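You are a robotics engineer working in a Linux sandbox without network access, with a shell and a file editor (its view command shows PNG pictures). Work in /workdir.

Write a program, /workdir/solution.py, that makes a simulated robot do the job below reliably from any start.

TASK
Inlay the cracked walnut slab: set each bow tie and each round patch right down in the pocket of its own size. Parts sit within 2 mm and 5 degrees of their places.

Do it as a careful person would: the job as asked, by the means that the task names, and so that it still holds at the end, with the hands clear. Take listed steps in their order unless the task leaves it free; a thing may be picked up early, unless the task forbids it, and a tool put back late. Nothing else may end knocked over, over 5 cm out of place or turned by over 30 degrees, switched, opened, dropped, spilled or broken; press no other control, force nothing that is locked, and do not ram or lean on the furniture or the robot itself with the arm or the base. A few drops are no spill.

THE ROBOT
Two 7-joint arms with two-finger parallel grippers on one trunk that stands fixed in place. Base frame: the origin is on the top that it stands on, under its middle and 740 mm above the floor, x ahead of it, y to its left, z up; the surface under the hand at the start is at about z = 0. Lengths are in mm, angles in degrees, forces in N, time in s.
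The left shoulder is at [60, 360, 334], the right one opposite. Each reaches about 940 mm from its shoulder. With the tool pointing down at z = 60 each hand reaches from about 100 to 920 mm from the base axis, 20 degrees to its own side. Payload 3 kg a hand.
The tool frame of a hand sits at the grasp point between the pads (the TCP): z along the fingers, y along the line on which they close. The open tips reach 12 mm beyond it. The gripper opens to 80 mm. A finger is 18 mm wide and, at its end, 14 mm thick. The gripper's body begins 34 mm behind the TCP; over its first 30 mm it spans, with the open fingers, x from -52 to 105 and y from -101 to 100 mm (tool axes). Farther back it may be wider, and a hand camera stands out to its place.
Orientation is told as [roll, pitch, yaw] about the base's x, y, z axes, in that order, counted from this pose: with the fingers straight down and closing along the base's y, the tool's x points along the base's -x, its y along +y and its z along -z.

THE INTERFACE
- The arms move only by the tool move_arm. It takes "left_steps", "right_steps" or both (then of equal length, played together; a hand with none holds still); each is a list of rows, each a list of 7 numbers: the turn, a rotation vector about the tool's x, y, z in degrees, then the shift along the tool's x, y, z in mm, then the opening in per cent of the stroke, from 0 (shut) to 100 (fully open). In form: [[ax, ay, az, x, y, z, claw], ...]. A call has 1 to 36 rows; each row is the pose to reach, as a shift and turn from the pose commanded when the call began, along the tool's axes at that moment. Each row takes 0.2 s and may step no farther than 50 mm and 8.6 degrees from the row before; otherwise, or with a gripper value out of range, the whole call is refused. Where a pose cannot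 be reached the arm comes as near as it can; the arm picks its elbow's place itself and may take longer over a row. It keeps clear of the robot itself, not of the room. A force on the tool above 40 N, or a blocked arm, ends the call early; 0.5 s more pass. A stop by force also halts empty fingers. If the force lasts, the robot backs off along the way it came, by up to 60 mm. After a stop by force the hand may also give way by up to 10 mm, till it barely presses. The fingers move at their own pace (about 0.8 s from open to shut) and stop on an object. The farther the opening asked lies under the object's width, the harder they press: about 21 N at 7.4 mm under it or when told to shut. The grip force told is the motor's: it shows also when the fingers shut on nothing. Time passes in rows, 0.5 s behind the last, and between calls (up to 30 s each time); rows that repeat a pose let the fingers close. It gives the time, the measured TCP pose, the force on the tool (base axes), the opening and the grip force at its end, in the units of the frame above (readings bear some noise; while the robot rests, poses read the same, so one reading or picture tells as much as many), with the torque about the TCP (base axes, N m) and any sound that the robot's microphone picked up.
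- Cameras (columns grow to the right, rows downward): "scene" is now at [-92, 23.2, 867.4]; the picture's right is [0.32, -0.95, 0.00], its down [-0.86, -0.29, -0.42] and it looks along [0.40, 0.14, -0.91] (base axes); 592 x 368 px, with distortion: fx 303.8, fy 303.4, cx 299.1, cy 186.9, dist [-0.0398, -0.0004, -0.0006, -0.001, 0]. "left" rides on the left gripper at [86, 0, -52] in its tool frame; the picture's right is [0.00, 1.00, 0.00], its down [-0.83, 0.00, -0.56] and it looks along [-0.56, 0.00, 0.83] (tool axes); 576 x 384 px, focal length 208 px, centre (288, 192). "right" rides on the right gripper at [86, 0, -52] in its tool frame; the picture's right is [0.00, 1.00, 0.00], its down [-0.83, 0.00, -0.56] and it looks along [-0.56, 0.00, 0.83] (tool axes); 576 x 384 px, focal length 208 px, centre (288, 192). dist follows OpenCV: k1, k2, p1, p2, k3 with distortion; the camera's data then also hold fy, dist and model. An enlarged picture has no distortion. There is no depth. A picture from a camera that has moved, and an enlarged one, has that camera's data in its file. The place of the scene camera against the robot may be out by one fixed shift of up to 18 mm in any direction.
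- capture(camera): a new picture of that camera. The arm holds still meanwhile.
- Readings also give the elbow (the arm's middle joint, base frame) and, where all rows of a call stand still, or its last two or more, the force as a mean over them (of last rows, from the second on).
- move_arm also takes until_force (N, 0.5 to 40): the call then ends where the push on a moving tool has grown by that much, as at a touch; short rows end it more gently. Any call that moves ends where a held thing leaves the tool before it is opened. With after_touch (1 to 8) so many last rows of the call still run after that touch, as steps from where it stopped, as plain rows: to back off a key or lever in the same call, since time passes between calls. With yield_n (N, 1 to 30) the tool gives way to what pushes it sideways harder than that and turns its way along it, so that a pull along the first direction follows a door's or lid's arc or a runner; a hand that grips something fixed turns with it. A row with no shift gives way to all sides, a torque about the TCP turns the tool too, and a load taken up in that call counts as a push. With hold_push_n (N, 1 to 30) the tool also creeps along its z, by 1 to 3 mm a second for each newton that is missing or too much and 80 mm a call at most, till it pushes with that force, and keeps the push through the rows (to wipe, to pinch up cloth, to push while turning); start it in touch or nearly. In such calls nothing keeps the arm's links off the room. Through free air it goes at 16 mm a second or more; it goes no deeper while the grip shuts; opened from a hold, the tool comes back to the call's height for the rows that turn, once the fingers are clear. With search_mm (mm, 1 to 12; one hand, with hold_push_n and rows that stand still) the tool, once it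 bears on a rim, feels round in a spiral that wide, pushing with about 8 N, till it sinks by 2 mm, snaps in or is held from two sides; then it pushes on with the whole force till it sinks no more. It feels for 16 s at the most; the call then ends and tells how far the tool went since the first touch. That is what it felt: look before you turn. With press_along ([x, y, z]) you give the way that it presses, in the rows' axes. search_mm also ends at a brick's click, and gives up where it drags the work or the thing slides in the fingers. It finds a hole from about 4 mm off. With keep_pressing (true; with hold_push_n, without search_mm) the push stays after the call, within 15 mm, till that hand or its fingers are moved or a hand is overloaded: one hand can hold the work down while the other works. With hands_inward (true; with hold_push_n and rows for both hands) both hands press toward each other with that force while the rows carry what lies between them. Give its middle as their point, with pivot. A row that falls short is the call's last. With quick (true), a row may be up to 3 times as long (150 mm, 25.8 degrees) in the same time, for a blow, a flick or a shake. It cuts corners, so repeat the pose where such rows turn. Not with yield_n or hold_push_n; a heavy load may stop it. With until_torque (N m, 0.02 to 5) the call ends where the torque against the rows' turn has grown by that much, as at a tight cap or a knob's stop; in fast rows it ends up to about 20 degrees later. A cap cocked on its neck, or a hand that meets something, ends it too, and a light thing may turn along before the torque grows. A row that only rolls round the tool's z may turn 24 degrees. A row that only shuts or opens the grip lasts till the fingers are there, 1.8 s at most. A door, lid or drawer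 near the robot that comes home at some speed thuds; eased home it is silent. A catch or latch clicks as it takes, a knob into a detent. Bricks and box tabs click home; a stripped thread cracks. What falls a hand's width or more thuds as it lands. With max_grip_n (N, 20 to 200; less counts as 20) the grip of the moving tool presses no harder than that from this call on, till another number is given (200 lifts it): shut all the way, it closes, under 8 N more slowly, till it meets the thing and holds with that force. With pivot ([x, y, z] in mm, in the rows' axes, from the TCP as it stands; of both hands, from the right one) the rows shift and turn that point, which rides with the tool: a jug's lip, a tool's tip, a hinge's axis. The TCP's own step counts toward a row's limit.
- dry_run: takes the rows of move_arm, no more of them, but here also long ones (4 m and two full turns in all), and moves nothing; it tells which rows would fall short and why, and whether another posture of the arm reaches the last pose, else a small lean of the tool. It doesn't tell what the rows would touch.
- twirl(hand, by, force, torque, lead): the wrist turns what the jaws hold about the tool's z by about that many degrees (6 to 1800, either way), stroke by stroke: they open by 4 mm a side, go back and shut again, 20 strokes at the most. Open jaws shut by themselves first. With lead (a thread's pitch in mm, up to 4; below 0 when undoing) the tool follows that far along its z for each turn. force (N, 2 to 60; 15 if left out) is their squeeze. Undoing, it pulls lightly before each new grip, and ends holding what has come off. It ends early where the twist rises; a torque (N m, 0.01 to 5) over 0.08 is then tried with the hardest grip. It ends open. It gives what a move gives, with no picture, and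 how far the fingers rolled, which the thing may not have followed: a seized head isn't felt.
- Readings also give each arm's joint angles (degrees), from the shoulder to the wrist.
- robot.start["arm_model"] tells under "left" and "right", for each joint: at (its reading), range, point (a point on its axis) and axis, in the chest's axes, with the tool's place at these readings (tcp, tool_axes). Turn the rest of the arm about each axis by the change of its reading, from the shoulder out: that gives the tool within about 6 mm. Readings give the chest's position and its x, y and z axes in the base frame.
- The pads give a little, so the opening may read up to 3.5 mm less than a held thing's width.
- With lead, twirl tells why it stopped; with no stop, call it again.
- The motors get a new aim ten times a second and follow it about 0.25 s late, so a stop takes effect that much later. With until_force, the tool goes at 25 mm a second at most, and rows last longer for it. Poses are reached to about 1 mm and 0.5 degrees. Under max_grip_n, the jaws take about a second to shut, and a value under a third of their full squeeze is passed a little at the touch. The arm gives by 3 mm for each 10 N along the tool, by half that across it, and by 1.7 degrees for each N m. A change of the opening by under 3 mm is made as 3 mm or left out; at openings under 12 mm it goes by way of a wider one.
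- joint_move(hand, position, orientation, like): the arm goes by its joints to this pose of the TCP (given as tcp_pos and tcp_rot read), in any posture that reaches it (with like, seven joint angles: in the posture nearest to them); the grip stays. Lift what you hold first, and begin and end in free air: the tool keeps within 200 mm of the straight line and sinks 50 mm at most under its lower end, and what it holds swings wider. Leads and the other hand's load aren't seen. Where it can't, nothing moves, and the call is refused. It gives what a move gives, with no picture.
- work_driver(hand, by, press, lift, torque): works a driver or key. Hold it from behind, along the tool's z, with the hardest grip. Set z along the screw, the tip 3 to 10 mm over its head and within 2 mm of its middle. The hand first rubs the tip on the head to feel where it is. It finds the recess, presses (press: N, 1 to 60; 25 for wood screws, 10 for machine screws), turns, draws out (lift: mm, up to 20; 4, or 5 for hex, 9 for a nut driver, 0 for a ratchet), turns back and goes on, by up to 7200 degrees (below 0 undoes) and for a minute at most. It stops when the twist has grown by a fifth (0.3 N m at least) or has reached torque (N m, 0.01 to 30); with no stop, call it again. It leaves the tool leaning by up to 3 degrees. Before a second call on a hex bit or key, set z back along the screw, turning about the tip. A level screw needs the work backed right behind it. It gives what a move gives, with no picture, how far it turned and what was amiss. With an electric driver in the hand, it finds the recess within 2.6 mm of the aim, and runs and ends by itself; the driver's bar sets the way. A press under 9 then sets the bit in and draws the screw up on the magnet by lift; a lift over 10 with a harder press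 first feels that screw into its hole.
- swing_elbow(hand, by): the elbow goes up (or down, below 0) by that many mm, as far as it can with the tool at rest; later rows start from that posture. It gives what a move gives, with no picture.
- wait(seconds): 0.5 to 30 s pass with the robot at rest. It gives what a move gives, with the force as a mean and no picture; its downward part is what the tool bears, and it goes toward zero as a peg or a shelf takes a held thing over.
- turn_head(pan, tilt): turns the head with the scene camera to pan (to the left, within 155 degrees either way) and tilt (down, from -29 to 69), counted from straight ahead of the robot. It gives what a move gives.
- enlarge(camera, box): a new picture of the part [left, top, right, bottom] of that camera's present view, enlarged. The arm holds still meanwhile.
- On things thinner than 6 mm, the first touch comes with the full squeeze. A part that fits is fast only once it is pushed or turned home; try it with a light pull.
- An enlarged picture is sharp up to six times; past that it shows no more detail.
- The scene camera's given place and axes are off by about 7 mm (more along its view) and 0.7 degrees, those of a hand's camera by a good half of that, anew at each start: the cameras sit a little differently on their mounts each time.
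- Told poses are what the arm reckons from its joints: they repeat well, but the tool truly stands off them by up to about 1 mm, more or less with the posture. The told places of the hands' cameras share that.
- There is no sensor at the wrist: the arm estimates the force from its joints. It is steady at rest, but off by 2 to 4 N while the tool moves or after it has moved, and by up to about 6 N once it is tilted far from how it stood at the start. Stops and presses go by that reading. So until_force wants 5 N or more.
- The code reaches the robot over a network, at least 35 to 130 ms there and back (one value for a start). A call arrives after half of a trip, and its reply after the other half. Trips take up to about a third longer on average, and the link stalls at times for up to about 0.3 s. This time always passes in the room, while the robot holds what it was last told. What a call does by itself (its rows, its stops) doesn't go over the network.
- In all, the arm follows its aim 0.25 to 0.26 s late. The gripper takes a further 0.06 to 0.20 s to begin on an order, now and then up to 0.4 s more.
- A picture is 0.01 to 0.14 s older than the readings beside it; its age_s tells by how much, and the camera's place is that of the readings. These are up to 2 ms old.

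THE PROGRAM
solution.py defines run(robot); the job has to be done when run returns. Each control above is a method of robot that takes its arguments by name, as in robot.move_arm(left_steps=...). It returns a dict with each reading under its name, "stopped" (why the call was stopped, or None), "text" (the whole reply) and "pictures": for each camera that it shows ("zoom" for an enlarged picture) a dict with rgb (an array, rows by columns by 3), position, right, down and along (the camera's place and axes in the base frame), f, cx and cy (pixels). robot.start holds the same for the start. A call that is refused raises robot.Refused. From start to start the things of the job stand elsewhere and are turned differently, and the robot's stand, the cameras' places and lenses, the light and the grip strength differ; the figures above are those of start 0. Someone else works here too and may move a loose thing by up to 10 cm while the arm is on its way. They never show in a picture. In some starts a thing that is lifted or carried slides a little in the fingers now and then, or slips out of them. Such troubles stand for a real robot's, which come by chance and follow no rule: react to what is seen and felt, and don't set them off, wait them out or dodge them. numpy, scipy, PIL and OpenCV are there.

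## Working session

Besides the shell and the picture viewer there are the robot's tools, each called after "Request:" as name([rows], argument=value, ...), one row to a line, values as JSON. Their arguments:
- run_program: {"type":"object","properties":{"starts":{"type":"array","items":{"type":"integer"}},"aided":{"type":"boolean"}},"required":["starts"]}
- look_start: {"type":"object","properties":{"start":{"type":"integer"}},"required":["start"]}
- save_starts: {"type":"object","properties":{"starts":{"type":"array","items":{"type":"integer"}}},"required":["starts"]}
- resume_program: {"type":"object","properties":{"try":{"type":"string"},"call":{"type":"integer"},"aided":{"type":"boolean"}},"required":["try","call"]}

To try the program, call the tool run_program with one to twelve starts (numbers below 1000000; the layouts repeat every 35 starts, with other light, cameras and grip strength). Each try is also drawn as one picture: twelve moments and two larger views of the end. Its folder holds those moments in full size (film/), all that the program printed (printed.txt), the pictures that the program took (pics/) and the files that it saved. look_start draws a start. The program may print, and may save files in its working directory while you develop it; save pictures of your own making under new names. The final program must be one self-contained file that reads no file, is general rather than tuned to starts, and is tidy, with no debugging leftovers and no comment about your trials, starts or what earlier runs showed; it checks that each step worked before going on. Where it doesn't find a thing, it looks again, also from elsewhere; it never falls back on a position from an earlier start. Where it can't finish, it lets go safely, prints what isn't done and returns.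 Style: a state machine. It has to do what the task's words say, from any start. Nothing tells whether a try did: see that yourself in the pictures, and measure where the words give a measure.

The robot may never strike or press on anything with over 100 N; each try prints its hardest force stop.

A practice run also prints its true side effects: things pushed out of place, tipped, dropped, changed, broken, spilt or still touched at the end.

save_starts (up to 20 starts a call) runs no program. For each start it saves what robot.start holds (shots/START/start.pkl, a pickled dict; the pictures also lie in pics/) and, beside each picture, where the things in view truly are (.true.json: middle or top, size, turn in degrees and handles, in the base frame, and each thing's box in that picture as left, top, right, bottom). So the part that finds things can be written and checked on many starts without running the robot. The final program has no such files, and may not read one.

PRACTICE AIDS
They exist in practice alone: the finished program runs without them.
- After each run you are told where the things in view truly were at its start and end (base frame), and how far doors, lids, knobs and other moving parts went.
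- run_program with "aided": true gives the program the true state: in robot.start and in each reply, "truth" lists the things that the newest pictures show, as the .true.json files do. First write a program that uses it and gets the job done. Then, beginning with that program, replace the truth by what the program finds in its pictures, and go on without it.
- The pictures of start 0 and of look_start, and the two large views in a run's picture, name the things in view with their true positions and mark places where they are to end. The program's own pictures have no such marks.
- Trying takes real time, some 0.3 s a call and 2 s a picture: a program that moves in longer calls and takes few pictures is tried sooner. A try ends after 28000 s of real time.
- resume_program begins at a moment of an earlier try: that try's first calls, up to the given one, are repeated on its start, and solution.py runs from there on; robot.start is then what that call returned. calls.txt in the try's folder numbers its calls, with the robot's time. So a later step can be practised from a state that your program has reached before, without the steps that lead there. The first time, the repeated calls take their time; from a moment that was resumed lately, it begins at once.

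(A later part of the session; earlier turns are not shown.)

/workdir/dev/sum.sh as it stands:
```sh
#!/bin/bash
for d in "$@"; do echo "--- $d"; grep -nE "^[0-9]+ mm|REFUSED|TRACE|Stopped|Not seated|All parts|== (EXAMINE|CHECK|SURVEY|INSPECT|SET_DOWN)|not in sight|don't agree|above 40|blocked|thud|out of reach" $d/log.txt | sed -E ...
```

```bash
cd /workdir && dev/sum.sh runs/036_*; for d in runs/036_*; do echo $d; cat $d/printed.txt | head -20; done
```

```text
--- runs/036_start100
61:SURVEY |150:SET_DOWN|257:72 mm bow tie: no longer where it was|375:SET_DOWN|707:#477 t699.7 move_ r {'until_force': 10} [179.6, 275.4, 34.9] [0.3, -15.1, 119.9] F [2.1, 0.3, -0.6] w 36.0 q [70, 41, 10, 111, 14, 18, -57] ["righ|709:20 mm round patch: the fingers don't get round it|757:INSPECT|767:All parts are seated.|
--- runs/036_start101
62:SURVEY |154:SET_DOWN|671:INSPECT|681:All parts are seated.|
--- runs/036_start116
72:SURVEY |158:SET_DOWN|279:SET_DOWN|418:SET_DOWN|436:#305 t459.5 move_ r  [479.5, 147.0, 27.2] [-0.2, 46.2, 89.5] F [-0.1, -0.5, 1.5] w 38.8 q [59, 85, -3, 24, -21, 110, -32] ['right hand out of reac|756:#516 REF it found no way there; no|759:#519 REF it found no way there; no|810:INSPECT|819:All parts are seated.|
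--- runs/036_start91
62:SURVEY |156:SET_DOWN|215:72 mm bow tie: no longer where it was|287:SET_DOWN|404:SET_DOWN|406:#279 REF it found no way there; no|519:48 mm bow tie: slipped out of the fingers|635:SET_DOWN|820:INSPECT|830:All parts are seated.|
--- runs/036_start92
61:SURVEY |151:SET_DOWN|232:72 mm bow tie: slipped out of the fingers|242:EXAMINE|422:SET_DOWN|547:SET_DOWN|706:25 mm round patch: slipped out of the fingers|716:EXAMINE|875:INSPECT|886:All parts are seated.|
--- runs/036_start93
61:SURVEY |329:SET_DOWN|436:#313 REF it found no way there; no|741:INSPECT|752:All parts are seated.|
--- runs/036_start94
73:SURVEY |177:84 mm bow tie: slipped out of the fingers|375:SET_DOWN|735:INSPECT|744:All parts are seated.|
--- runs/036_start95
62:SURVEY |143:SET_DOWN|344:#233 t350.1 move_ l {'until_force': 10} [168.2, -253.3, 22.5] [-0.2, 30.2, 95.1] F [-0.9, -1.9, -0.9] w 39.3 q [79, 43, -4, 123, -23, -17, -164] [|346:60 mm bow tie: the fingers don't get round it|362:#243 t367.1 move_ l {'until_force': 10} [167.9, -253.9, 24.5] [-0.1, -30.2, -85.1] F [0.2, -3.2, -0.2] w 39.3 q [75, 42, 3, 124, -9, -16, 1] ["lef|364:60 mm bow tie: the fingers don't get round it|375:#250 t377.6 move_ l {'until_force': 10} [186.6, -281.9, 46.4] [6.9, -8.1, -174.7] F [-0.2, -1.0, -0.9] w 76.2 q [59, 43, 19, 106, -7, 27, -95] ["l|377:60 mm bow tie: the fingers don't get round it|402:SET_DOWN|781:INSPECT|791:All parts are seated.|
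--- runs/036_start96
61:SURVEY |149:SET_DOWN|666:20 mm round patch: slipped out of the fingers|675:EXAMINE|697:20 mm round patch: out of reach|699:INSPECT|703:SURVEY|723:EXAMINE|762:20 mm round patch: was hemmed in|772:SURVEY|801:EXAMINE|840:20 mm round patch: was hemmed in|850:SURVEY|877:EXAMINE|916:20 mm round patch: was hemmed in|926:EXAMINE|950:20 mm round patch: out of reach|953:INSPECT|957:SURVEY|980:EXAMINE|1019:20 mm round patch: was hemmed in|1029:EXAMINE|1069:20 mm round patch: was hemmed in|1079:EXAMINE|1120:20 mm round patch: was hemmed in|1130:EXAMINE|1154:20 mm round patch: out of reach|1157:INSPECT|1166:Not seated: 20 mm round patch|
--- runs/036_start97
74:SURVEY |661:INSPECT|670:All parts are seated.|
--- runs/036_start98
63:SURVEY |172:72 mm bow tie: no longer where it was|196:72 mm bow tie: slipped out of the fingers|221:72 mm bow tie: slipped out of the fingers|374:SET_DOWN|751:INSPECT|763:All parts are seated.|
--- runs/036_start99
65:SURVEY |146:SET_DOWN|359:SET_DOWN|746:INSPECT|757:All parts are seated.|
runs/036_start100
runs/036_start101
runs/036_start116
runs/036_start91
runs/036_start92
runs/036_start93
runs/036_start94
runs/036_start95
runs/036_start96
runs/036_start97
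runs/036_start98
runs/036_start99
```

View /workdir/runs/036_start96/film.png

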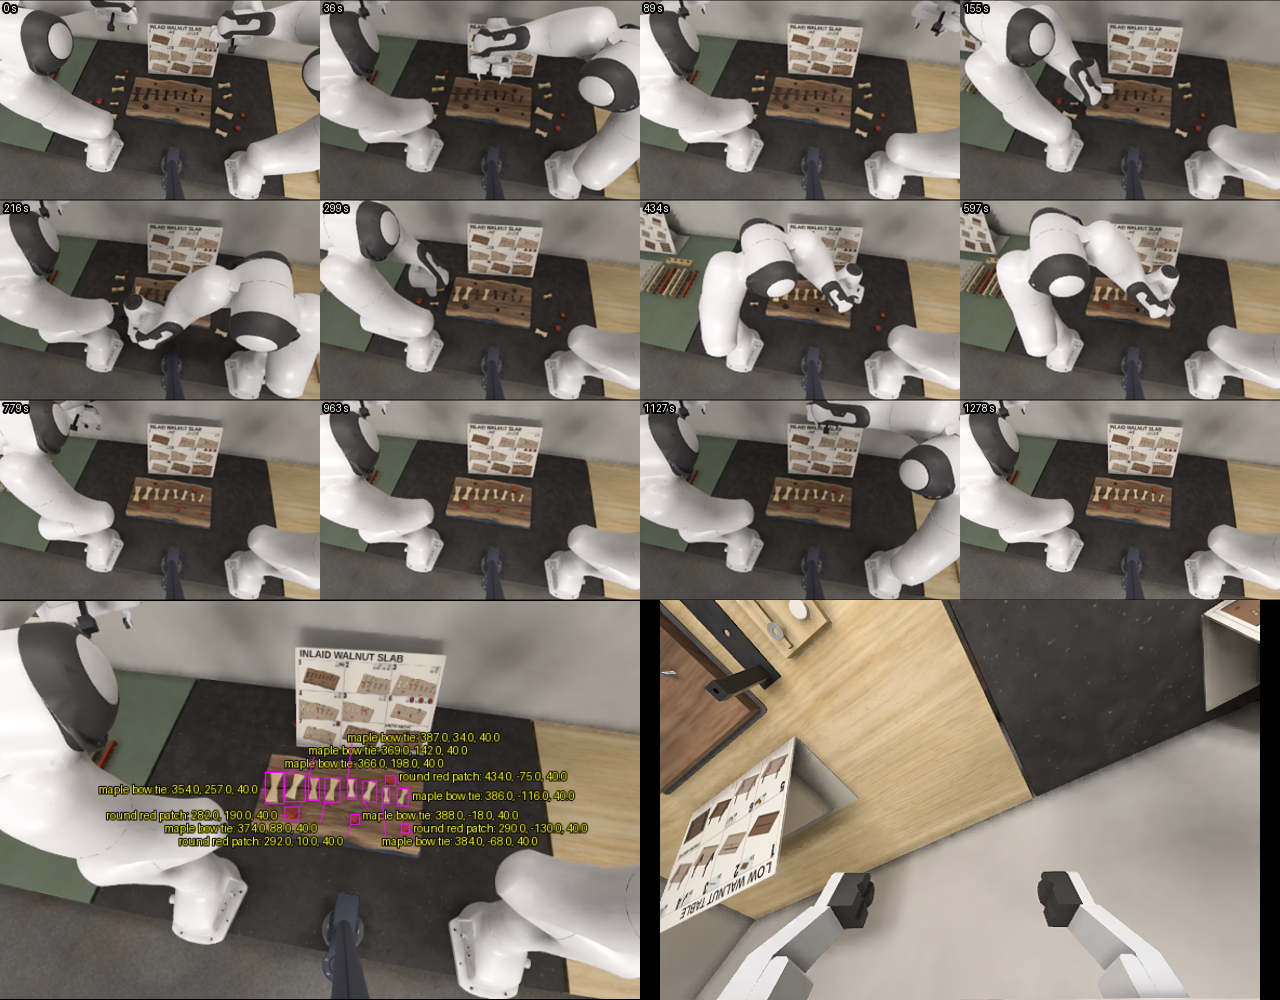

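View /workdir/runs/036_start100/film.png

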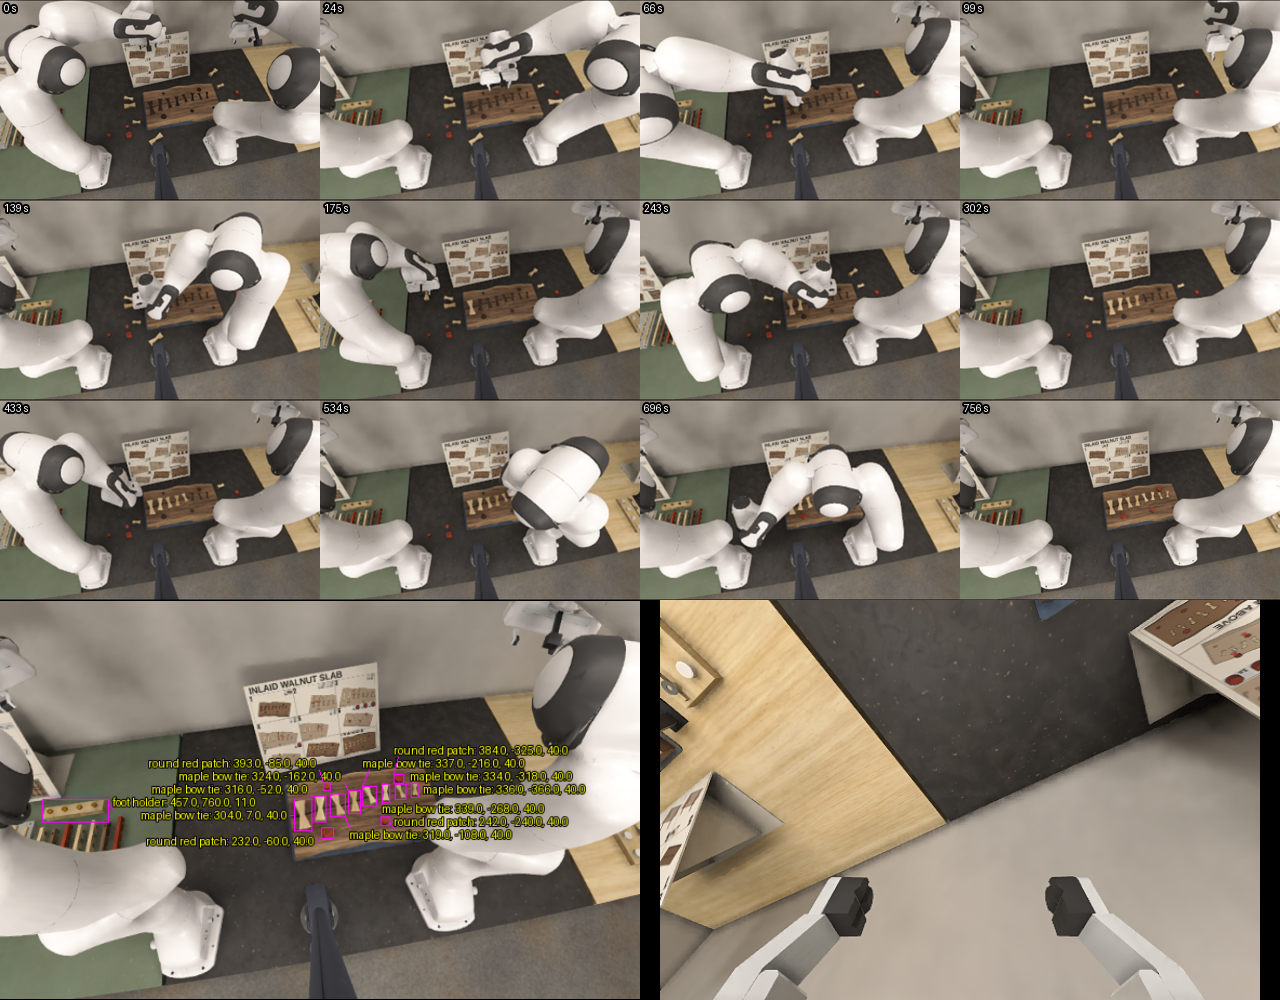

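```bash
cd /workdir && sed -n 640,800p runs/036_start96/log.txt | cut -c1-230
```

```text
== CHOOSE ('round', 20)
  way left [261.4, 525.5, 23.4, 60.0] tilt 0 cost 170 w 20 36 taker None
== APPROACH ('round', 20)
#433 t655.1 joint l  [350.1, -27.4, 144.6] [0.0, 0.1, -120.2] F [-0.2, -1.3, 0.0] w 0.0 q [52, 8, 1, 141, 0, 32, -67] 
#434 t656.8 joint l  [476.1, 98.2, 127.6] [-12.8, -10.5, -31.7] F [0.5, -1.0, 0.0] w 0.0 q [23, 10, 9, 144, 36, 19, -34] 
#435 t658.4 joint l  [521.7, 307.9, 102.9] [-21.8, 3.6, 58.0] F [1.1, -0.3, 0.9] w 0.0 q [-7, 12, 19, 146, 71, 7, 0] 
#436 t660.0 joint l  [420.1, 490.8, 73.8] [-8.7, 13.4, 149.8] F [1.0, -0.3, 1.4] w 0.0 q [-37, 15, 29, 150, 105, -5, 35] 
#437 t661.8 joint l  [261.6, 525.7, 66.2] [0.2, 0.0, -119.9] F [1.5, 0.0, 1.1] w 0.0 q [-69, 17, 39, 152, 144, -18, 63] 
#438 t663.1 move_ l  [261.3, 525.6, 65.9] [0.2, -0.1, -120.1] F [2.3, 0.3, 1.0] w 36.0 q [-69, 17, 39, 152, 144, -18, 63] 
#439 enlarge left pic73
  fit fit_part [263.1 525.5  10.6] -0.0 seen 1.0 agree 1.0
== PICK ('round', 20)
#440 t664.6 move_ l {'until_force': 10} [262.8, 525.6, 48.9] [0.0, 0.2, -120.0] F [0.8, -0.8, 0.1] w 36.0 q [-60, 19, 31, 152, 139, -15, 70] 
#441 t666.2 move_ l {'until_force': 10} [263.3, 525.3, 23.1] [-0.4, -0.2, -120.0] F [0.0, 0.2, 1.1] w 36.0 q [-47, 22, 20, 152, 134, -11, 77] 
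#442 t667.4 move_ l  [263.3, 525.3, 23.2] [-0.4, -0.2, -120.0] F [0.1, 0.2, 1.4] w 19.0 q [-47, 22, 20, 152, 134, -11, 77] 
#443 t668.5 move_ l  [262.8, 524.7, 65.6] [-0.1, 0.1, -119.9] F [0.9, -0.8, 0.2] w 19.0 q [-68, 17, 39, 152, 143, -18, 65] 
#444 enlarge left pic74
  fit measure_in_hand [263.7 524.1  52.6] 0.1 seen 0.51 agree 1.0
  inhand [-0.1  1.1 13. ] [-0.011  0.009 -1.   ]
== CARRY ('round', 20)
#445 t670.5 joint l  [321.1, 541.1, 64.6] [-4.6, 6.8, -179.4] F [-1.3, -0.3, 0.2] w 19.0 q [-56, 16, 35, 152, 122, -13, 35] 
#446 t672.0 joint l  [392.1, 522.7, 70.6] [-13.4, 4.1, 120.4] F [-0.6, 0.2, 0.0] w 19.0 q [-42, 14, 28, 152, 102, -7, 4] 
#447 t674.5 joint l  [454.7, 469.2, 78.7] [-15.8, -6.3, 61.3] F [0.3, 0.6, 1.5] w 19.0 q [-29, 14, 24, 151, 83, -1, -30] 
#448 t676.0 joint l  [492.6, 389.2, 87.5] [-8.2, -14.9, 0.4] F [-0.2, 0.7, 0.4] w 19.0 q [-14, 12, 17, 151, 63, 5, -61] 
#449 t677.6 joint l  [500.4, 313.2, 92.5] [1.6, -14.7, -53.5] F [1.1, -0.1, 0.2] w 0.0 q [-1, 11, 11, 151, 47, 9, -89] ['stopped (left hand): the held thing left the tool; the commanded pose is now the measured one']
#450 t678.8 wait r {'seconds': 0.6} [489.3, -619.9, 428.9] [0.1, -0.1, -29.9] F [1.8, -2.0, 0.5] w 0.0 q [-26, -11, -4, 116, -1, 74, -1] 
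20 mm round patch: slipped out of the fingers
== RECOVER ('round', 20)
#451 t681.0 joint l  [538.9, 260.0, 149.8] [-19.6, -0.5, -30.9] F [0.9, -0.9, 0.1] w 0.0 q [5, 11, 2, 133, 25, 46, -43] 
#452 t682.8 joint l  [529.1, 311.9, 242.0] [0.1, 30.0, 0.1] F [2.6, -1.2, -1.9] w 0.0 q [8, 11, -4, 116, 3, 83, 4] 
#453 t684.6 move_ l  [529.1, 311.9, 241.7] [0.1, 30.1, 0.0] F [2.6, -1.2, -2.0] w 80.1 q [8, 11, -4, 116, 3, 83, 3] 
#454 enlarge left pic75
  strays [('round', [625.0, 253.0, 10.0], 572)] leaflet [655.0, 31.8, 26.5, 94.5]
  parts 0 []
== CHOOSE ('round', 20)
== EXAMINE ('round', 20)
#455 t687.0 joint l  [554.3, 304.5, 167.5] [6.4, 6.7, 3.0] F [-0.2, 0.2, 1.1] w 80.1 q [11, 10, -4, 132, -6, 47, 15] 
#456 t688.6 joint l  [540.2, 253.1, 139.7] [0.1, -15.1, -0.1] F [1.5, 0.1, 0.1] w 80.1 q [15, 8, -4, 148, -15, 10, 25] 
#457 enlarge left pic76
#458 t690.8 joint l  [573.9, 295.6, 136.8] [4.2, -7.7, -28.9] F [0.4, 0.0, 0.3] w 80.1 q [8, 12, -1, 140, -3, 20, -19] 
#459 t692.6 joint l  [599.6, 323.4, 135.5] [-0.3, -6.1, -58.4] F [0.9, -0.9, 0.4] w 80.1 q [3, 16, 0, 132, 10, 30, -64] 
#460 t694.5 joint l  [624.5, 337.2, 140.1] [0.1, -14.8, -90.0] F [0.2, 0.4, 0.0] w 80.1 q [-1, 20, 1, 123, 23, 39, -109] 
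#461 enlarge left pic77
#462 t696.3 joint l  [564.6, 312.7, 140.2] [0.0, -14.8, -44.9] F [2.2, 0.2, 0.2] w 80.1 q [8, 10, -1, 142, 30, 19, -67] 
#463 enlarge left pic78
#464 t698.0 joint l  [590.2, 453.0, 278.2] [-7.8, -9.6, -10.6] F [1.2, -1.0, -0.4] w 80.1 q [0, 0, -13, 129, 15, 46, -34] 
#465 t700.5 joint l  [490.4, 619.2, 430.3] [-0.1, -0.1, 29.8] F [1.4, 0.4, -0.2] w 80.1 q [-30, -11, -1, 116, 0, 74, -1] 
#466 t702.4 joint r  [603.0, -469.6, 377.9] [-3.5, -3.2, -23.9] F [-0.7, -0.2, 1.4] w 0.0 q [-17, -2, 6, 115, -4, 65, 16] 
#467 t704.4 joint r  [651.5, -269.2, 320.8] [-3.8, -7.2, -16.7] F [-3.0, -1.8, 0.9] w 0.0 q [6, 7, 4, 113, -9, 56, 32] 
#468 t705.8 joint r  [612.2, -48.9, 256.5] [-3.1, -11.4, -8.9] F [1.3, -0.2, 0.7] w 0.0 q [30, 16, 1, 111, -14, 47, 49] 
#469 t707.3 joint r  [480.2, 148.9, 189.6] [-0.3, -15.1, -0.1] F [-0.2, -1.2, 2.1] w 0.0 q [55, 25, -3, 109, -18, 38, 66] 
#470 t709.1 joint r  [539.9, 252.7, 139.8] [-0.2, -15.0, -0.1] F [0.0, -0.8, 1.3] w 0.0 q [55, 50, -2, 74, -15, 49, 63] 
#471 t710.9 move_ r  [540.0, 252.6, 139.9] [-0.2, -15.0, -0.1] F [0.0, -1.0, 1.2] w 79.6 q [55, 50, -2, 74, -15, 48, 63] 
#472 enlarge right pic79
  strays [] leaflet [655.0, 31.8, 26.5, 94.5]
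  parts 1 [(20, [625.6, 252.4, 10.0, 32.5, 90])]
== CHOOSE ('round', 20)
20 mm round patch: out of reach
== CHOOSE ('round', 20)
== INSPECT ('round', 20)
#473 t716.1 joint r  [496.6, 152.0, 243.6] [-3.0, 2.4, -2.8] F [0.3, -2.4, 0.3] w 79.6 q [49, 29, 1, 91, 0, 65, 53] 
#474 t717.5 joint r  [400.8, 57.6, 335.1] [0.4, 21.8, 0.0] F [1.4, 0.7, 1.1] w 79.6 q [41, 7, 4, 107, 15, 81, 41] 
#475 capture right pic80
== SURVEY ('round', 20)
#476 t719.4 joint r  [499.9, 148.7, 339.8] [0.1, 12.2, 0.2] F [0.0, -2.5, 0.4] w 79.6 q [45, 28, 2, 77, 8, 84, 45] 
#477 enlarge right pic81
#478 t721.0 joint r  [389.5, 147.7, 340.4] [0.2, 29.7, 0.0] F [2.6, 1.0, 2.2] w 79.6 q [44, 22, 6, 87, 20, 90, 47] 
#479 enlarge right pic82
#480 t724.1 joint r  [488.4, -36.6, 346.8] [2.7, 19.9, -0.1] F [0.1, 1.8, -0.2] w 79.6 q [27, 7, 6, 106, 12, 83, 30] 
#481 t725.6 joint r  [500.1, -231.6, 339.5] [0.1, 11.9, -0.1] F [0.6, -0.9, 2.3] w 79.6 q [8, -9, 6, 126, 4, 75, 13] 
#482 enlarge right pic83
#483 t727.7 joint r  [389.7, -231.5, 339.6] [-0.1, 29.5, -0.1] F [0.6, -0.5, 0.6] w 79.6 q [18, -16, -1, 133, 8, 92, 15] 
#484 enlarge right pic84
#485 t730.2 joint r  [488.7, -400.8, 377.8] [2.4, 14.6, -15.0] F [2.3, 0.9, 2.3] w 79.6 q [-6, -13, -2, 124, 4, 83, 7] 
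#486 t731.8 joint r  [489.4, -619.4, 429.7] [0.1, 0.0, -30.1] F [-0.5, 0.0, 3.0] w 79.6 q [-28, -11, -3, 116, 0, 74, -1] 
#487 t733.9 joint l  [500.0, 528.4, 340.6] [0.0, 12.0, -0.1] F [2.0, -0.5, 0.1] w 80.1 q [-10, -7, -9, 123, -5, 75, -17] 
#488 enlarge left pic85
#489 t736.1 joint l  [390.2, 527.8, 340.2] [0.0, 29.9, -0.3] F [2.1, 0.0, -0.7] w 80.1 q [-22, -13, 1, 130, -10, 91, -19] 
#490 enlarge left pic86
  strays [('round', [624.0, 253.0, 10.0], 629), ('tie', [247.0, -18.0, 50.0], 601), ('tie', [238.0, 260.0, 50.0], 107), ('tie', [479.0, 53.0, 50.0], 99), ('tie', [246.0, -108.0, 50.0], 74), ('tie', [468.0, 209.0, 50.0], 67)] leafl
  parts 0 []
  cpu 3.6
== CHOOSE ('round', 20)
== EXAMINE ('round', 20)
#491 t739.4 joint l  [511.4, 425.6, 219.0] [9.8, 6.9, 0.4] F [0.7, 0.1, 0.2] w 80.1 q [-14, -3, 9, 139, -13, 50, 3] 
#492 t741.2 joint l  [539.2, 253.8, 140.2] [0.0, -14.8, 0.0] F [0.7, 1.5, 0.0] w 80.1 q [7, 8, 3, 148, -18, 10, 27] 
#493 enlarge left pic87
#494 t743.1 joint l  [573.4, 296.4, 137.8] [4.1, -7.8, -28.8] F [0.5, -0.4, 0.0] w 80.1 q [1, 12, 6, 140, -6, 20, -17] 
#495 t745.0 joint l  [599.6, 324.0, 136.5] [-0.5, -6.2, -58.4] F [0.4, -1.1, 0.0] w 80.1 q [0, 16, 3, 132, 9, 30, -63] 
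#496 t746.9 joint l  [624.1, 338.7, 139.7] [0.0, -14.9, -90.2] F [1.0, -0.6, 0.2] w 80.1 q [-2, 20, 1, 123, 23, 40, -109] 
#497 enlarge left pic88
#498 t748.8 joint l  [564.0, 313.8, 140.2] [-0.1, -15.1, -44.7] F [1.0, 0.4, 0.5] w 80.1 q [7, 10, -1, 142, 31, 19, -67] 
#499 enlarge left pic89
#500 t750.4 joint l  [589.8, 452.9, 278.3] [-8.2, -9.9, -10.7] F [1.7, -0.6, -0.5] w 80.1 q [0, -1, -12, 129, 16, 46, -34] 
#501 t752.9 joint l  [491.2, 618.7, 430.1] [0.1, 0.2, 29.9] F [1.3, 0.1, 0.0] w 80.1 q [-30, -10, -1, 116, 0, 75, -1] 
#502 t755.2 joint r  [494.9, -481.3, 419.0] [0.4, 0.1, -15.0] F [0.2, -0.9, 0.7] w 79.6 q [-15, -20, 0, 126, 0, 73, -1] 
#503 t756.4 joint r  [460.0, -360.4, 400.0] [-0.2, -0.2, -0.1] F [0.7, -2.3, 2.0] w 79.6 q [-2, -29, 2, 137, 1, 71, -1] 
#504 t757.9 joint r  [586.2, -203.8, 379.3] [-3.1, -3.8, -0.5] F [-0.3, -1.2, -0.4] w 79.6 q [14, -3, 4, 116, -4, 65, 20] 
#505 t759.4 joint r  [625.5, 21.9, 298.4] [-3.5, -9.0, -0.5] F [0.2, -0.2, 1.2] w 79.6 q [35, 22, 1, 95, -10, 58, 42] 
#506 t761.1 joint r  [539.2, 252.8, 170.0] [-0.1, -14.8, -0.1] F [0.3, -0.5, 0.7] w 79.6 q [54, 48, 0, 73, -16, 51, 63] 
#507 t762.0 joint r  [539.4, 252.7, 139.9] [0.0, -14.8, -0.1] F [1.4, -2.2, -0.6] w 79.6 q [54, 50, 0, 74, -16, 49, 64] 
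#508 enlarge right pic90
  strays [] leaflet [655.0, 31.8, 26.5, 94.5]
  parts 1 [(20, [625.7, 252.1, 10.0, 13.8, 90])]
== CHOOSE ('round', 20)
  cpu 4.7
== DRAW_OUT ('round', 20)
#509 t769.6 joint r  [539.3, 253.0, 170.0] [0.0, -14.8, -0.2] F [0.3, 0.0, 1.5] w 79.6 q [54, 48, 0, 73, -16, 51, 63] 
#510 t771.1 joint r  [625.9, 21.8, 299.2] [-3.0, -9.3, -0.5] F [-0.9, 0.7, -0.4] w 79.6 q [36, 22, 0, 95, -9, 58, 41] 
#511 t772.7 joint r  [585.6, -203.8, 379.9] [-2.8, -3.8, -0.6] F [2.0, -1.4, 0.2] w 79.6 q [24, -3, -6, 116, -5, 65, 20] 
#512 t774.4 joint r  [459.8, -360.1, 399.7] [0.2, -0.3, 0.1] F [1.0, -0.4, 1.9] w 79.6 q [-2, -29, 2, 137, 1, 71, -1] 
#513 t775.8 joint r  [494.9, -481.1, 419.0] [0.3, 0.2, -15.0] F [1.1, -1.3, 0.2] w 79.6 q [-16, -19, 0, 126, 0, 73, -1] 
#514 t776.9 joint r  [489.9, -620.6, 429.9] [0.0, 0.1, -30.2] F [-0.1, -2.0, -0.7] w 79.6 q [-28, -11, -3, 116, 0, 75, 0] 
#515 t779.4 joint l  [588.1, 529.6, 291.3] [-9.2, -2.2, -14.8] F [0.7, -1.3, -0.3] w 80.1 q [-23, 5, 3, 118, 10, 61, -40] 
#516 t781.1 joint l  [628.0, 412.5, 156.5] [-13.2, -16.3, -53.3] F [0.2, 0.7, 1.3] w 80.1 q [-28, 21, 19, 119, 19, 47, -79] 
#517 t782.9 joint l  [626.0, 280.8, 68.9] [0.1, -35.0, -90.2] F [3.0, 0.2, 0.3] w 80.1 q [-34, 38, 36, 121, 26, 32, -117] 
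#518 t784.7 move_ l  [626.0, 280.5, 68.9] [0.1, -35.0, -90.1] F [3.0, -0.1, 0.6] w 0.0 q [-34, 38, 36, 121, 26, 32, -117] 
#519 t786.8 move_ l {'until_force': 10} [624.9, 257.0, 42.7] [0.1, -35.0, -90.2] F [1.4, 1.1, 2.0] w 0.0 q [-32, 42, 36, 120, 26, 28, -116] 
#520 t789.7 move_ l {'until_force': 6} [625.5, 256.8, 35.2] [0.1, -35.0, -90.1] F [1.4, 0.4, 2.4] w 0.0 q [-31, 43, 36, 120, 26, 28, -116] ['stopped in row 12 (left hand): the force on the tool changed by as much as was asked; the
#521 t790.9 move_ l {'hold_push_n': 6, 'press_along': [0.573576436351046, -0.0014296892988811538, 0.8191507966493979]} [626.4, 256.7, 35.0] [0.2, -35.0, -90.2] F [1.2, -0.4, 6.3] w 0.0 q [-31, 43, 36, 119, 26, 28, -116] 
#522 t791.7 move_ l {'until_force': 10} [626.4, 256.7, 35.0] [0.2, -35.1, -90.3] F [1.1, -0.5, 6.4] w 0.0 q [-31, 43, 36, 119, 26, 28, -116] 
#523 t792.7 move_ l  [625.3, 280.9, 67.8] [-0.3, -35.0, -89.8] F [1.0, -1.2, -0.2] w 0.0 q [-35, 38, 36, 121, 26, 33, -116] 
20 mm round patch: was hemmed in
== RECOVER ('round', 20)
#524 t795.0 joint l  [625.5, 280.5, 247.2] [-0.3, -35.0, -89.8] F [0.9, 0.1, -0.5] w 0.0 q [-37, 14, 38, 120, 34, 54, -111] 
#525 t797.1 joint l  [600.1, 252.2, 321.5] [-0.1, 30.0, 179.7] F [0.3, 1.0, 0.6] w 0.0 q [10, -8, 1, 141, -16, 19, -155] 
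#526 t798.3 joint l  [600.3, 251.9, 241.5] [-0.2, 29.9, 179.9] F [0.5, 0.5, 2.7] w 0.0 q [6, 1, 2, 143, -32, 8, -141] 
#527 t799.9 move_ l  [599.9, 251.9, 241.6] [-0.2, 29.9, 179.9] F [0.8, 0.1, 2.8] w 79.6 q [6, 1, 2, 143, -32, 8, -141] 
#528 enlarge left pic91
  strays [] leaflet [655.0, 31.8, 26.5, 94.5]
  parts 0 []
== CHOOSE ('round', 20)
== SURVEY ('round', 20)
#529 t801.6 joint l  [599.7, 252.1, 321.9] [-0.1, 29.9, 179.9] F [-0.5, 0.2, 0.9] w 79.6 q [9, -9, 2, 141, -16, 19, -155] 
#530 t803.6 joint l  [607.1, 400.6, 352.1] [16.0, 13.5, -106.1] F [0.5, -1.1, 0.4] w 79.6 q [-3, -9, 0, 132, -12, 38, -103] 
#531 t805.6 joint l  [564.5, 528.2, 387.3] [10.4, -1.8, -38.0] F [1.5, -1.1, -0.1] w 79.6 q [-13, -10, -4, 124, -6, 56, -52] 
#532 t807.6 joint l  [489.5, 619.9, 430.1] [-0.2, 0.1, 30.2] F [2.2, -0.6, 0.1] w 79.6 q [-27, -11, -4, 116, 0, 75, 0] 
#533 t809.3 joint r  [562.2, -424.3, 398.8] [2.2, 3.9, -20.0] F [0.9, -3.0, 2.8] w 79.6 q [-2, -8, -6, 117, 2, 74, 11] 
#534 t811.6 joint r  [548.8, -216.9, 369.0] [2.1, 7.9, -9.9] F [0.6, -1.6, 2.5] w 79.6 q [26, -4, -11, 117, 5, 74, 23] 
#535 t813.2 joint r  [450.0, -31.9, 339.5] [0.0, 12.0, -0.2] F [1.8, 0.0, 1.4] w 79.6 q [36, -1, 1, 117, 8, 74, 35] 
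  OFF 2 mm 19 deg [ 55.  -1. -17. 117.   7.  74.  35.]
  OFF 2 mm 19 deg [ 55.  -1. -17. 117.   7.  74.  35.]
#536 enlarge right pic92
#537 t815.0 joint r  [339.9, -32.4, 339.9] [0.0, 29.6, 0.1] F [1.6, -0.4, 3.2] w 79.6 q [38, -7, 3, 124, 19, 86, 35] 
#538 enlarge right pic93
#539 t817.2 joint r  [442.7, -215.0, 337.3] [3.3, 19.1, 0.3] F [0.8, 0.3, 2.4] w 79.6 q [14, -14, 3, 130, 9, 81, 14] 
#540 t819.4 joint r  [450.8, -411.1, 339.7] [0.1, 12.0, 0.2] F [-0.9, 0.4, 2.3] w 79.6 q [-8, -20, 1, 136, -1, 75, -7] 
#541 enlarge right pic94
#542 t822.3 joint r  [340.1, -411.9, 340.4] [0.0, 29.9, 0.2] F [3.2, -1.7, 1.6] w 79.6 q [-9, -27, 1, 143, -4, 94, -8] 
#543 enlarge right pic95
#544 t824.6 joint r  [431.6, -498.0, 380.8] [-0.7, 14.9, -14.7] F [-0.4, -1.7, 0.2] w 79.6 q [-18, -19, -1, 129, -2, 84, -4] 
#545 t825.8 joint r  [490.1, -620.7, 429.5] [0.0, 0.3, -29.9] F [0.7, 0.7, -0.2] w 79.6 q [-29, -10, -2, 116, 0, 75, -1] 
#546 t827.8 joint l  [493.9, 474.2, 384.6] [-0.6, 6.0, 15.0] F [1.9, 1.0, 0.1] w 79.6 q [-13, -16, -2, 127, 0, 75, 0] 
#547 t828.9 joint l  [450.6, 349.0, 339.6] [0.3, 12.1, 0.0] F [1.1, 0.6, 0.2] w 79.6 q [0, -20, 2, 137, 0, 76, 1] 
#548 enlarge left pic96
#549 t831.3 joint l  [340.1, 347.9, 339.8] [0.1, 30.0, 0.1] F [2.7, 0.4, -0.8] w 79.6 q [0, -28, 1, 143, 1, 95, 1] 
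#550 enlarge left pic97
  strays [('round', [624.0, 253.0, 10.0], 630), ('tie', [246.0, 8.0, 50.0], 577), ('tie', [236.0, 251.0, 50.0], 141), ('tie', [244.0, -119.0, 50.0], 141), ('tie', [466.0, 202.0, 50.0], 119), ('tie', [477.0, 44.0, 50.0], 119), ('ti
  parts 0 []
  cpu 4.0
== CHOOSE ('round', 20)
```

```bash
cd /workdir && sed -n 330,494p src/f_room.py
```

```text
        def slack(q):
            return np.minimum(self.arm_gap(arm, q, as_it_stands=True),
                              self.hand_gap(arm, arm.chain.place(q)[1], balls) - BERTH)

        def toll(q):
            return 4 * np.maximum(arm.chain.place(q)[1][:, 2, 3] - ceiling, 0)

        def leg_toll(a, b):
            q = np.linspace(a, b, int(np.abs(b - a).max() / 1.5) + 2)
            gaps = slack(q)
            clear = (gaps >= np.minimum(np.linspace(gaps[0], gaps[-1], len(q)), 0) - 1).all()
            return toll(q).max() if clear else np.inf
        ends = np.array([arm.joints, goal])
        if slack(goal)[0] < -BERTH:
            return None
        if leg_toll(*ends) <= toll(ends).max():
            return [goal]
        nodes = np.vstack([ends, self.stopovers(arm, ends)])
        nodes = nodes[(slack(nodes) > 0) | (np.arange(len(nodes)) < 2)]
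        places = arm.chain.place(nodes)[1][:, :3, 3]
        length = (np.abs(nodes[:, None] - nodes).max(-1) + 10
                  + 0.3 * np.linalg.norm(places[:, None] - places, axis=-1))
        tolls, checked = np.maximum.outer(toll(nodes), toll(nodes)), set()
        while True:
            came_from = dijkstra(length + tolls, indices=1, return_predecessors=True)[1]
            path = [0]
            while came_from[path[-1]] >= 0:
                path.append(came_from[path[-1]])
            if path[-1] != 1:
                return None
            legs = [(a, b) for a, b in zip(path, path[1:]) if (a, b) not in checked]
            if not legs:
                return list(nodes[path[1:]])
            for a, b in legs:
                tolls[a, b] = tolls[b, a] = leg_toll(nodes[a], nodes[b])
                checked |= {(a, b), (b, a)}

    def lookouts(self, place, distance):
        """Reaches from which a hand's camera sees a place; dearer if something is in the way."""
        found = []
        for arm, yaw, pitch in product(self.arms, range(0, 360, 45), (-15, 0, 15, 30)):
            pose = facing(place, distance, yaw, pitch)
            posture, cost = self.posture(arm, [pose])
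            if posture is not None:
                sight = np.linspace((pose @ CAMERA)[:3, 3], place + 25 * UP, 15)
                own = np.c_[arm.chain.place(posture)[0][0], arm.chain.radius][arm.chain.link <= 5]
                gaps = [b.distance(sight) for b in self.bases + self.large_things()]
                gaps.append(ball_gap(sight, np.vstack([own, self.robot_balls(arm)])))
                found.append(Reach(arm, pose, pose, posture, cost + 10 * max(5 - np.min(gaps), 0)))
        return found

    def grasp(self, arm, part, holds, later=0.0):
        """The best of some holds on a part that an arm can take, or None."""
        if not holds:
            return None
        poses = part.pose @ np.array([h.tool for h in holds])
        room_for_body = np.min([self.hand_gap(arm, back(poses, d), GRIPPER, but=part)
                                for d in (0, 16, STAND_OFF)], 0) > 0
        best = None
        for option, pose in compress(zip(holds, poses), room_for_body):
            if best and best.cost < later + option.cost + 25:
                break
            line = [back(pose, d) for d in (0, 8, 16, 28, STAND_OFF)]
            for play in (16, 12, 8):
                opening = option.width + play
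                gap = self.hand_gap(arm, line, hand_balls(opening), but=part).min()
                if gap > 2 and opening <= STROKE:
                    cost = later + option.cost + 3 * (16 - play + max(6 - gap, 0))
                    load = hand_balls(option.width, Box(inv(option.tool), part.box.half))
                    cost += 100 * (self.hand_gap(arm, line[1:], load, but=part).min() < 0)
                    way = self.reach(arm, pose, line[-1], cost,
                                     hold=option, opening=opening, part=part)
                    best = cheapest([best, way])
                    break
        return best

    def ways_out(self, part):
        """Straight slides along the bench that give a hemmed-in part room, shortest first."""
        skin, boxes, found = apply(part.pose, skin_of(part.kind))[::14], self.round_about(part), []
        for bearing in np.arange(0, 360, 1.5):
            shifts = np.arange(0, 450, 15)[:, None] * turn([0, 0, bearing])[:, 0]
            gaps = np.array([box.distance(skin + shifts[:, None]).min(1) for box in boxes])
            clear = np.logical_and.accumulate((gaps > np.minimum(gaps[:, :1], 1) - 1).all(0))
            found += list(shifts[clear & (gaps.min(0) > 35)][:1])
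        return sorted(found, key=np.linalg.norm)

    def slide(self, part):
        """A Reach that bears on a hemmed-in part's top and draws it into the open, or None."""
        top = part.pose[:3, 3] + (part.box.half @ np.abs(part.pose[2, :3])) * UP
        balls, ways = np.vstack([hand_balls(0), GRIPPER]), []
        for arm, aside, pitch, yaw in product(self.arms, (0, -5, 5), range(-35, 36, 7),
                                              range(0, 360, 30)):
            pose = touching(top + turn([0, 0, yaw]) @ [aside, 0, 0], hand_pose(top, yaw, pitch))
            gap = self.hand_gap(arm, pose, balls, but=part)[0]
            cost = 6 * abs(aside) + abs(pitch) + 8 * max(8 - gap, 0)
            ways.append(gap > 2 and self.reach(arm, pose, back(pose, STAND_OFF), cost))
        ways = sorted(filter(None, ways), key=lambda way: way.cost)[:12]
        for shift, way in product(self.ways_out(part), ways):
            onward = [moved(way.pose, share * shift) for share in np.linspace(0, 1, 12)]
            if self.hand_gap(way.arm, onward, balls, but=part).min() > 2:
                whole = self.reach(way.arm, way.pose, way.start, way.cost, onward, part=part)
                if whole:
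                    return whole
        return None

    def insertion(self, arm, pocket, part, in_hand, width):
        """The best way for an arm to set a held part into a pocket, or None."""
        spacing, twists = (180, [0]) if pocket.kind[0] == "tie" else (30, [-TWIST, 0, TWIST])
        found = []
        for yaw in range(0, 360, spacing):
            pose = pocket.seat @ upright([0, 0, 0], yaw) @ inv(in_hand)
            swept = [turned(moved(pose, 7 * UP), pocket.pose[:3, 3], angle) for angle in twists]
            gap = self.hand_gap(arm, swept, hand_balls(width + 8), but=part).min()
            if gap > 1:
                aside = -0.85 * max(pocket.kind[1] - 30, 0) * unit(pose[:3, 0] * [1, 1, 0])
                start = moved(pose, aside + 47 * UP)  # from here the camera sees past the part
                found.append(self.reach(arm, pose, start, 8 * max(6 - gap, 0)))
        return cheapest(found)

    def seatings(self, pocket, part):
        """The ways to set a well gripped part into a pocket, each with its holds, best first."""
        found = []
        for arm, pitch in product(self.arms, (0, 15, -15) if pocket.kind[0] == "round" else (0,)):
            holds = seating_holds(pocket.kind, pitch)
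            way = self.insertion(arm, pocket, part, inv(holds[0].tool), holds[0].width)
            if way:
                way.cost += holds[0].cost
                found.append((way, holds))
        return sorted(found, key=lambda seating: seating[0].cost)

    def free_spots(self, part, arms):
        """Spots on the bench with room for a held part, the handiest for some arms first."""
        x, y = self.slab.pose[:2, 3]
        spots = grid([100, y - 520], [x + 260, y + 521], 0)[::20, ::20].reshape(-1, 3)
        room = np.min([b.distance(spots) for b in self.round_about(part)], 0) - part.kind[1] / 2
        radii = np.array([np.linalg.norm((spots - a.chain.shoulder)[:, :2], axis=1) for a in arms])
        rank = (4 * np.maximum(np.abs(radii - 520) - 120, 0).sum(0) + 2 * np.maximum(70 - room, 0)
                + 2 * np.maximum(280 - np.linalg.norm(spots, axis=1), 0)
                + 0.5 * np.linalg.norm(spots - part.pose[:3, 3], axis=1))
        spots = spots[np.argsort(rank)][room[np.argsort(rank)] > 22]
        while len(spots):
            yield spots[0]
            spots = spots[np.linalg.norm(spots - spots[0], axis=1) > 70]

    def resting_places(self, arm, part, in_hand, grip, taker, holds):
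        """Reaches that bring a held part just over a spot where the taker can grip it anew."""
        righted = Rotation.align_vectors([UP], [grip.up])[0].as_matrix()
        height, fingers = part.box.half @ np.abs(grip.up), hand_balls(grip.width + 16)
        found = []
        for spot in islice(self.free_spots(part, (arm, taker)), 30):
            for yaw in range(0, 360, 45):
                rest = frame(spot + (height + 5) * UP, turn([0, 0, yaw]) @ righted)
                pose, laid = rest @ inv(in_hand), lying(part.kind, rest)
                if self.hand_gap(arm, moved(pose, 3 * UP), fingers, but=part)[0] < 6:
                    continue
                down = self.reach(arm, pose, moved(pose, 50 * UP), 0)
                up = down and self.grasp(taker, laid, all_holds(laid) if is_tipped(laid) else holds)
                if up:
                    down.cost += up.cost + 0.3 * np.abs(down.posture - arm.joints).max()
                    found.append(down)
            if sum(way.cost < 150 for way in found) > 2 or len(found) > 12:
                break
        return sorted(found, key=lambda way: way.cost)
```

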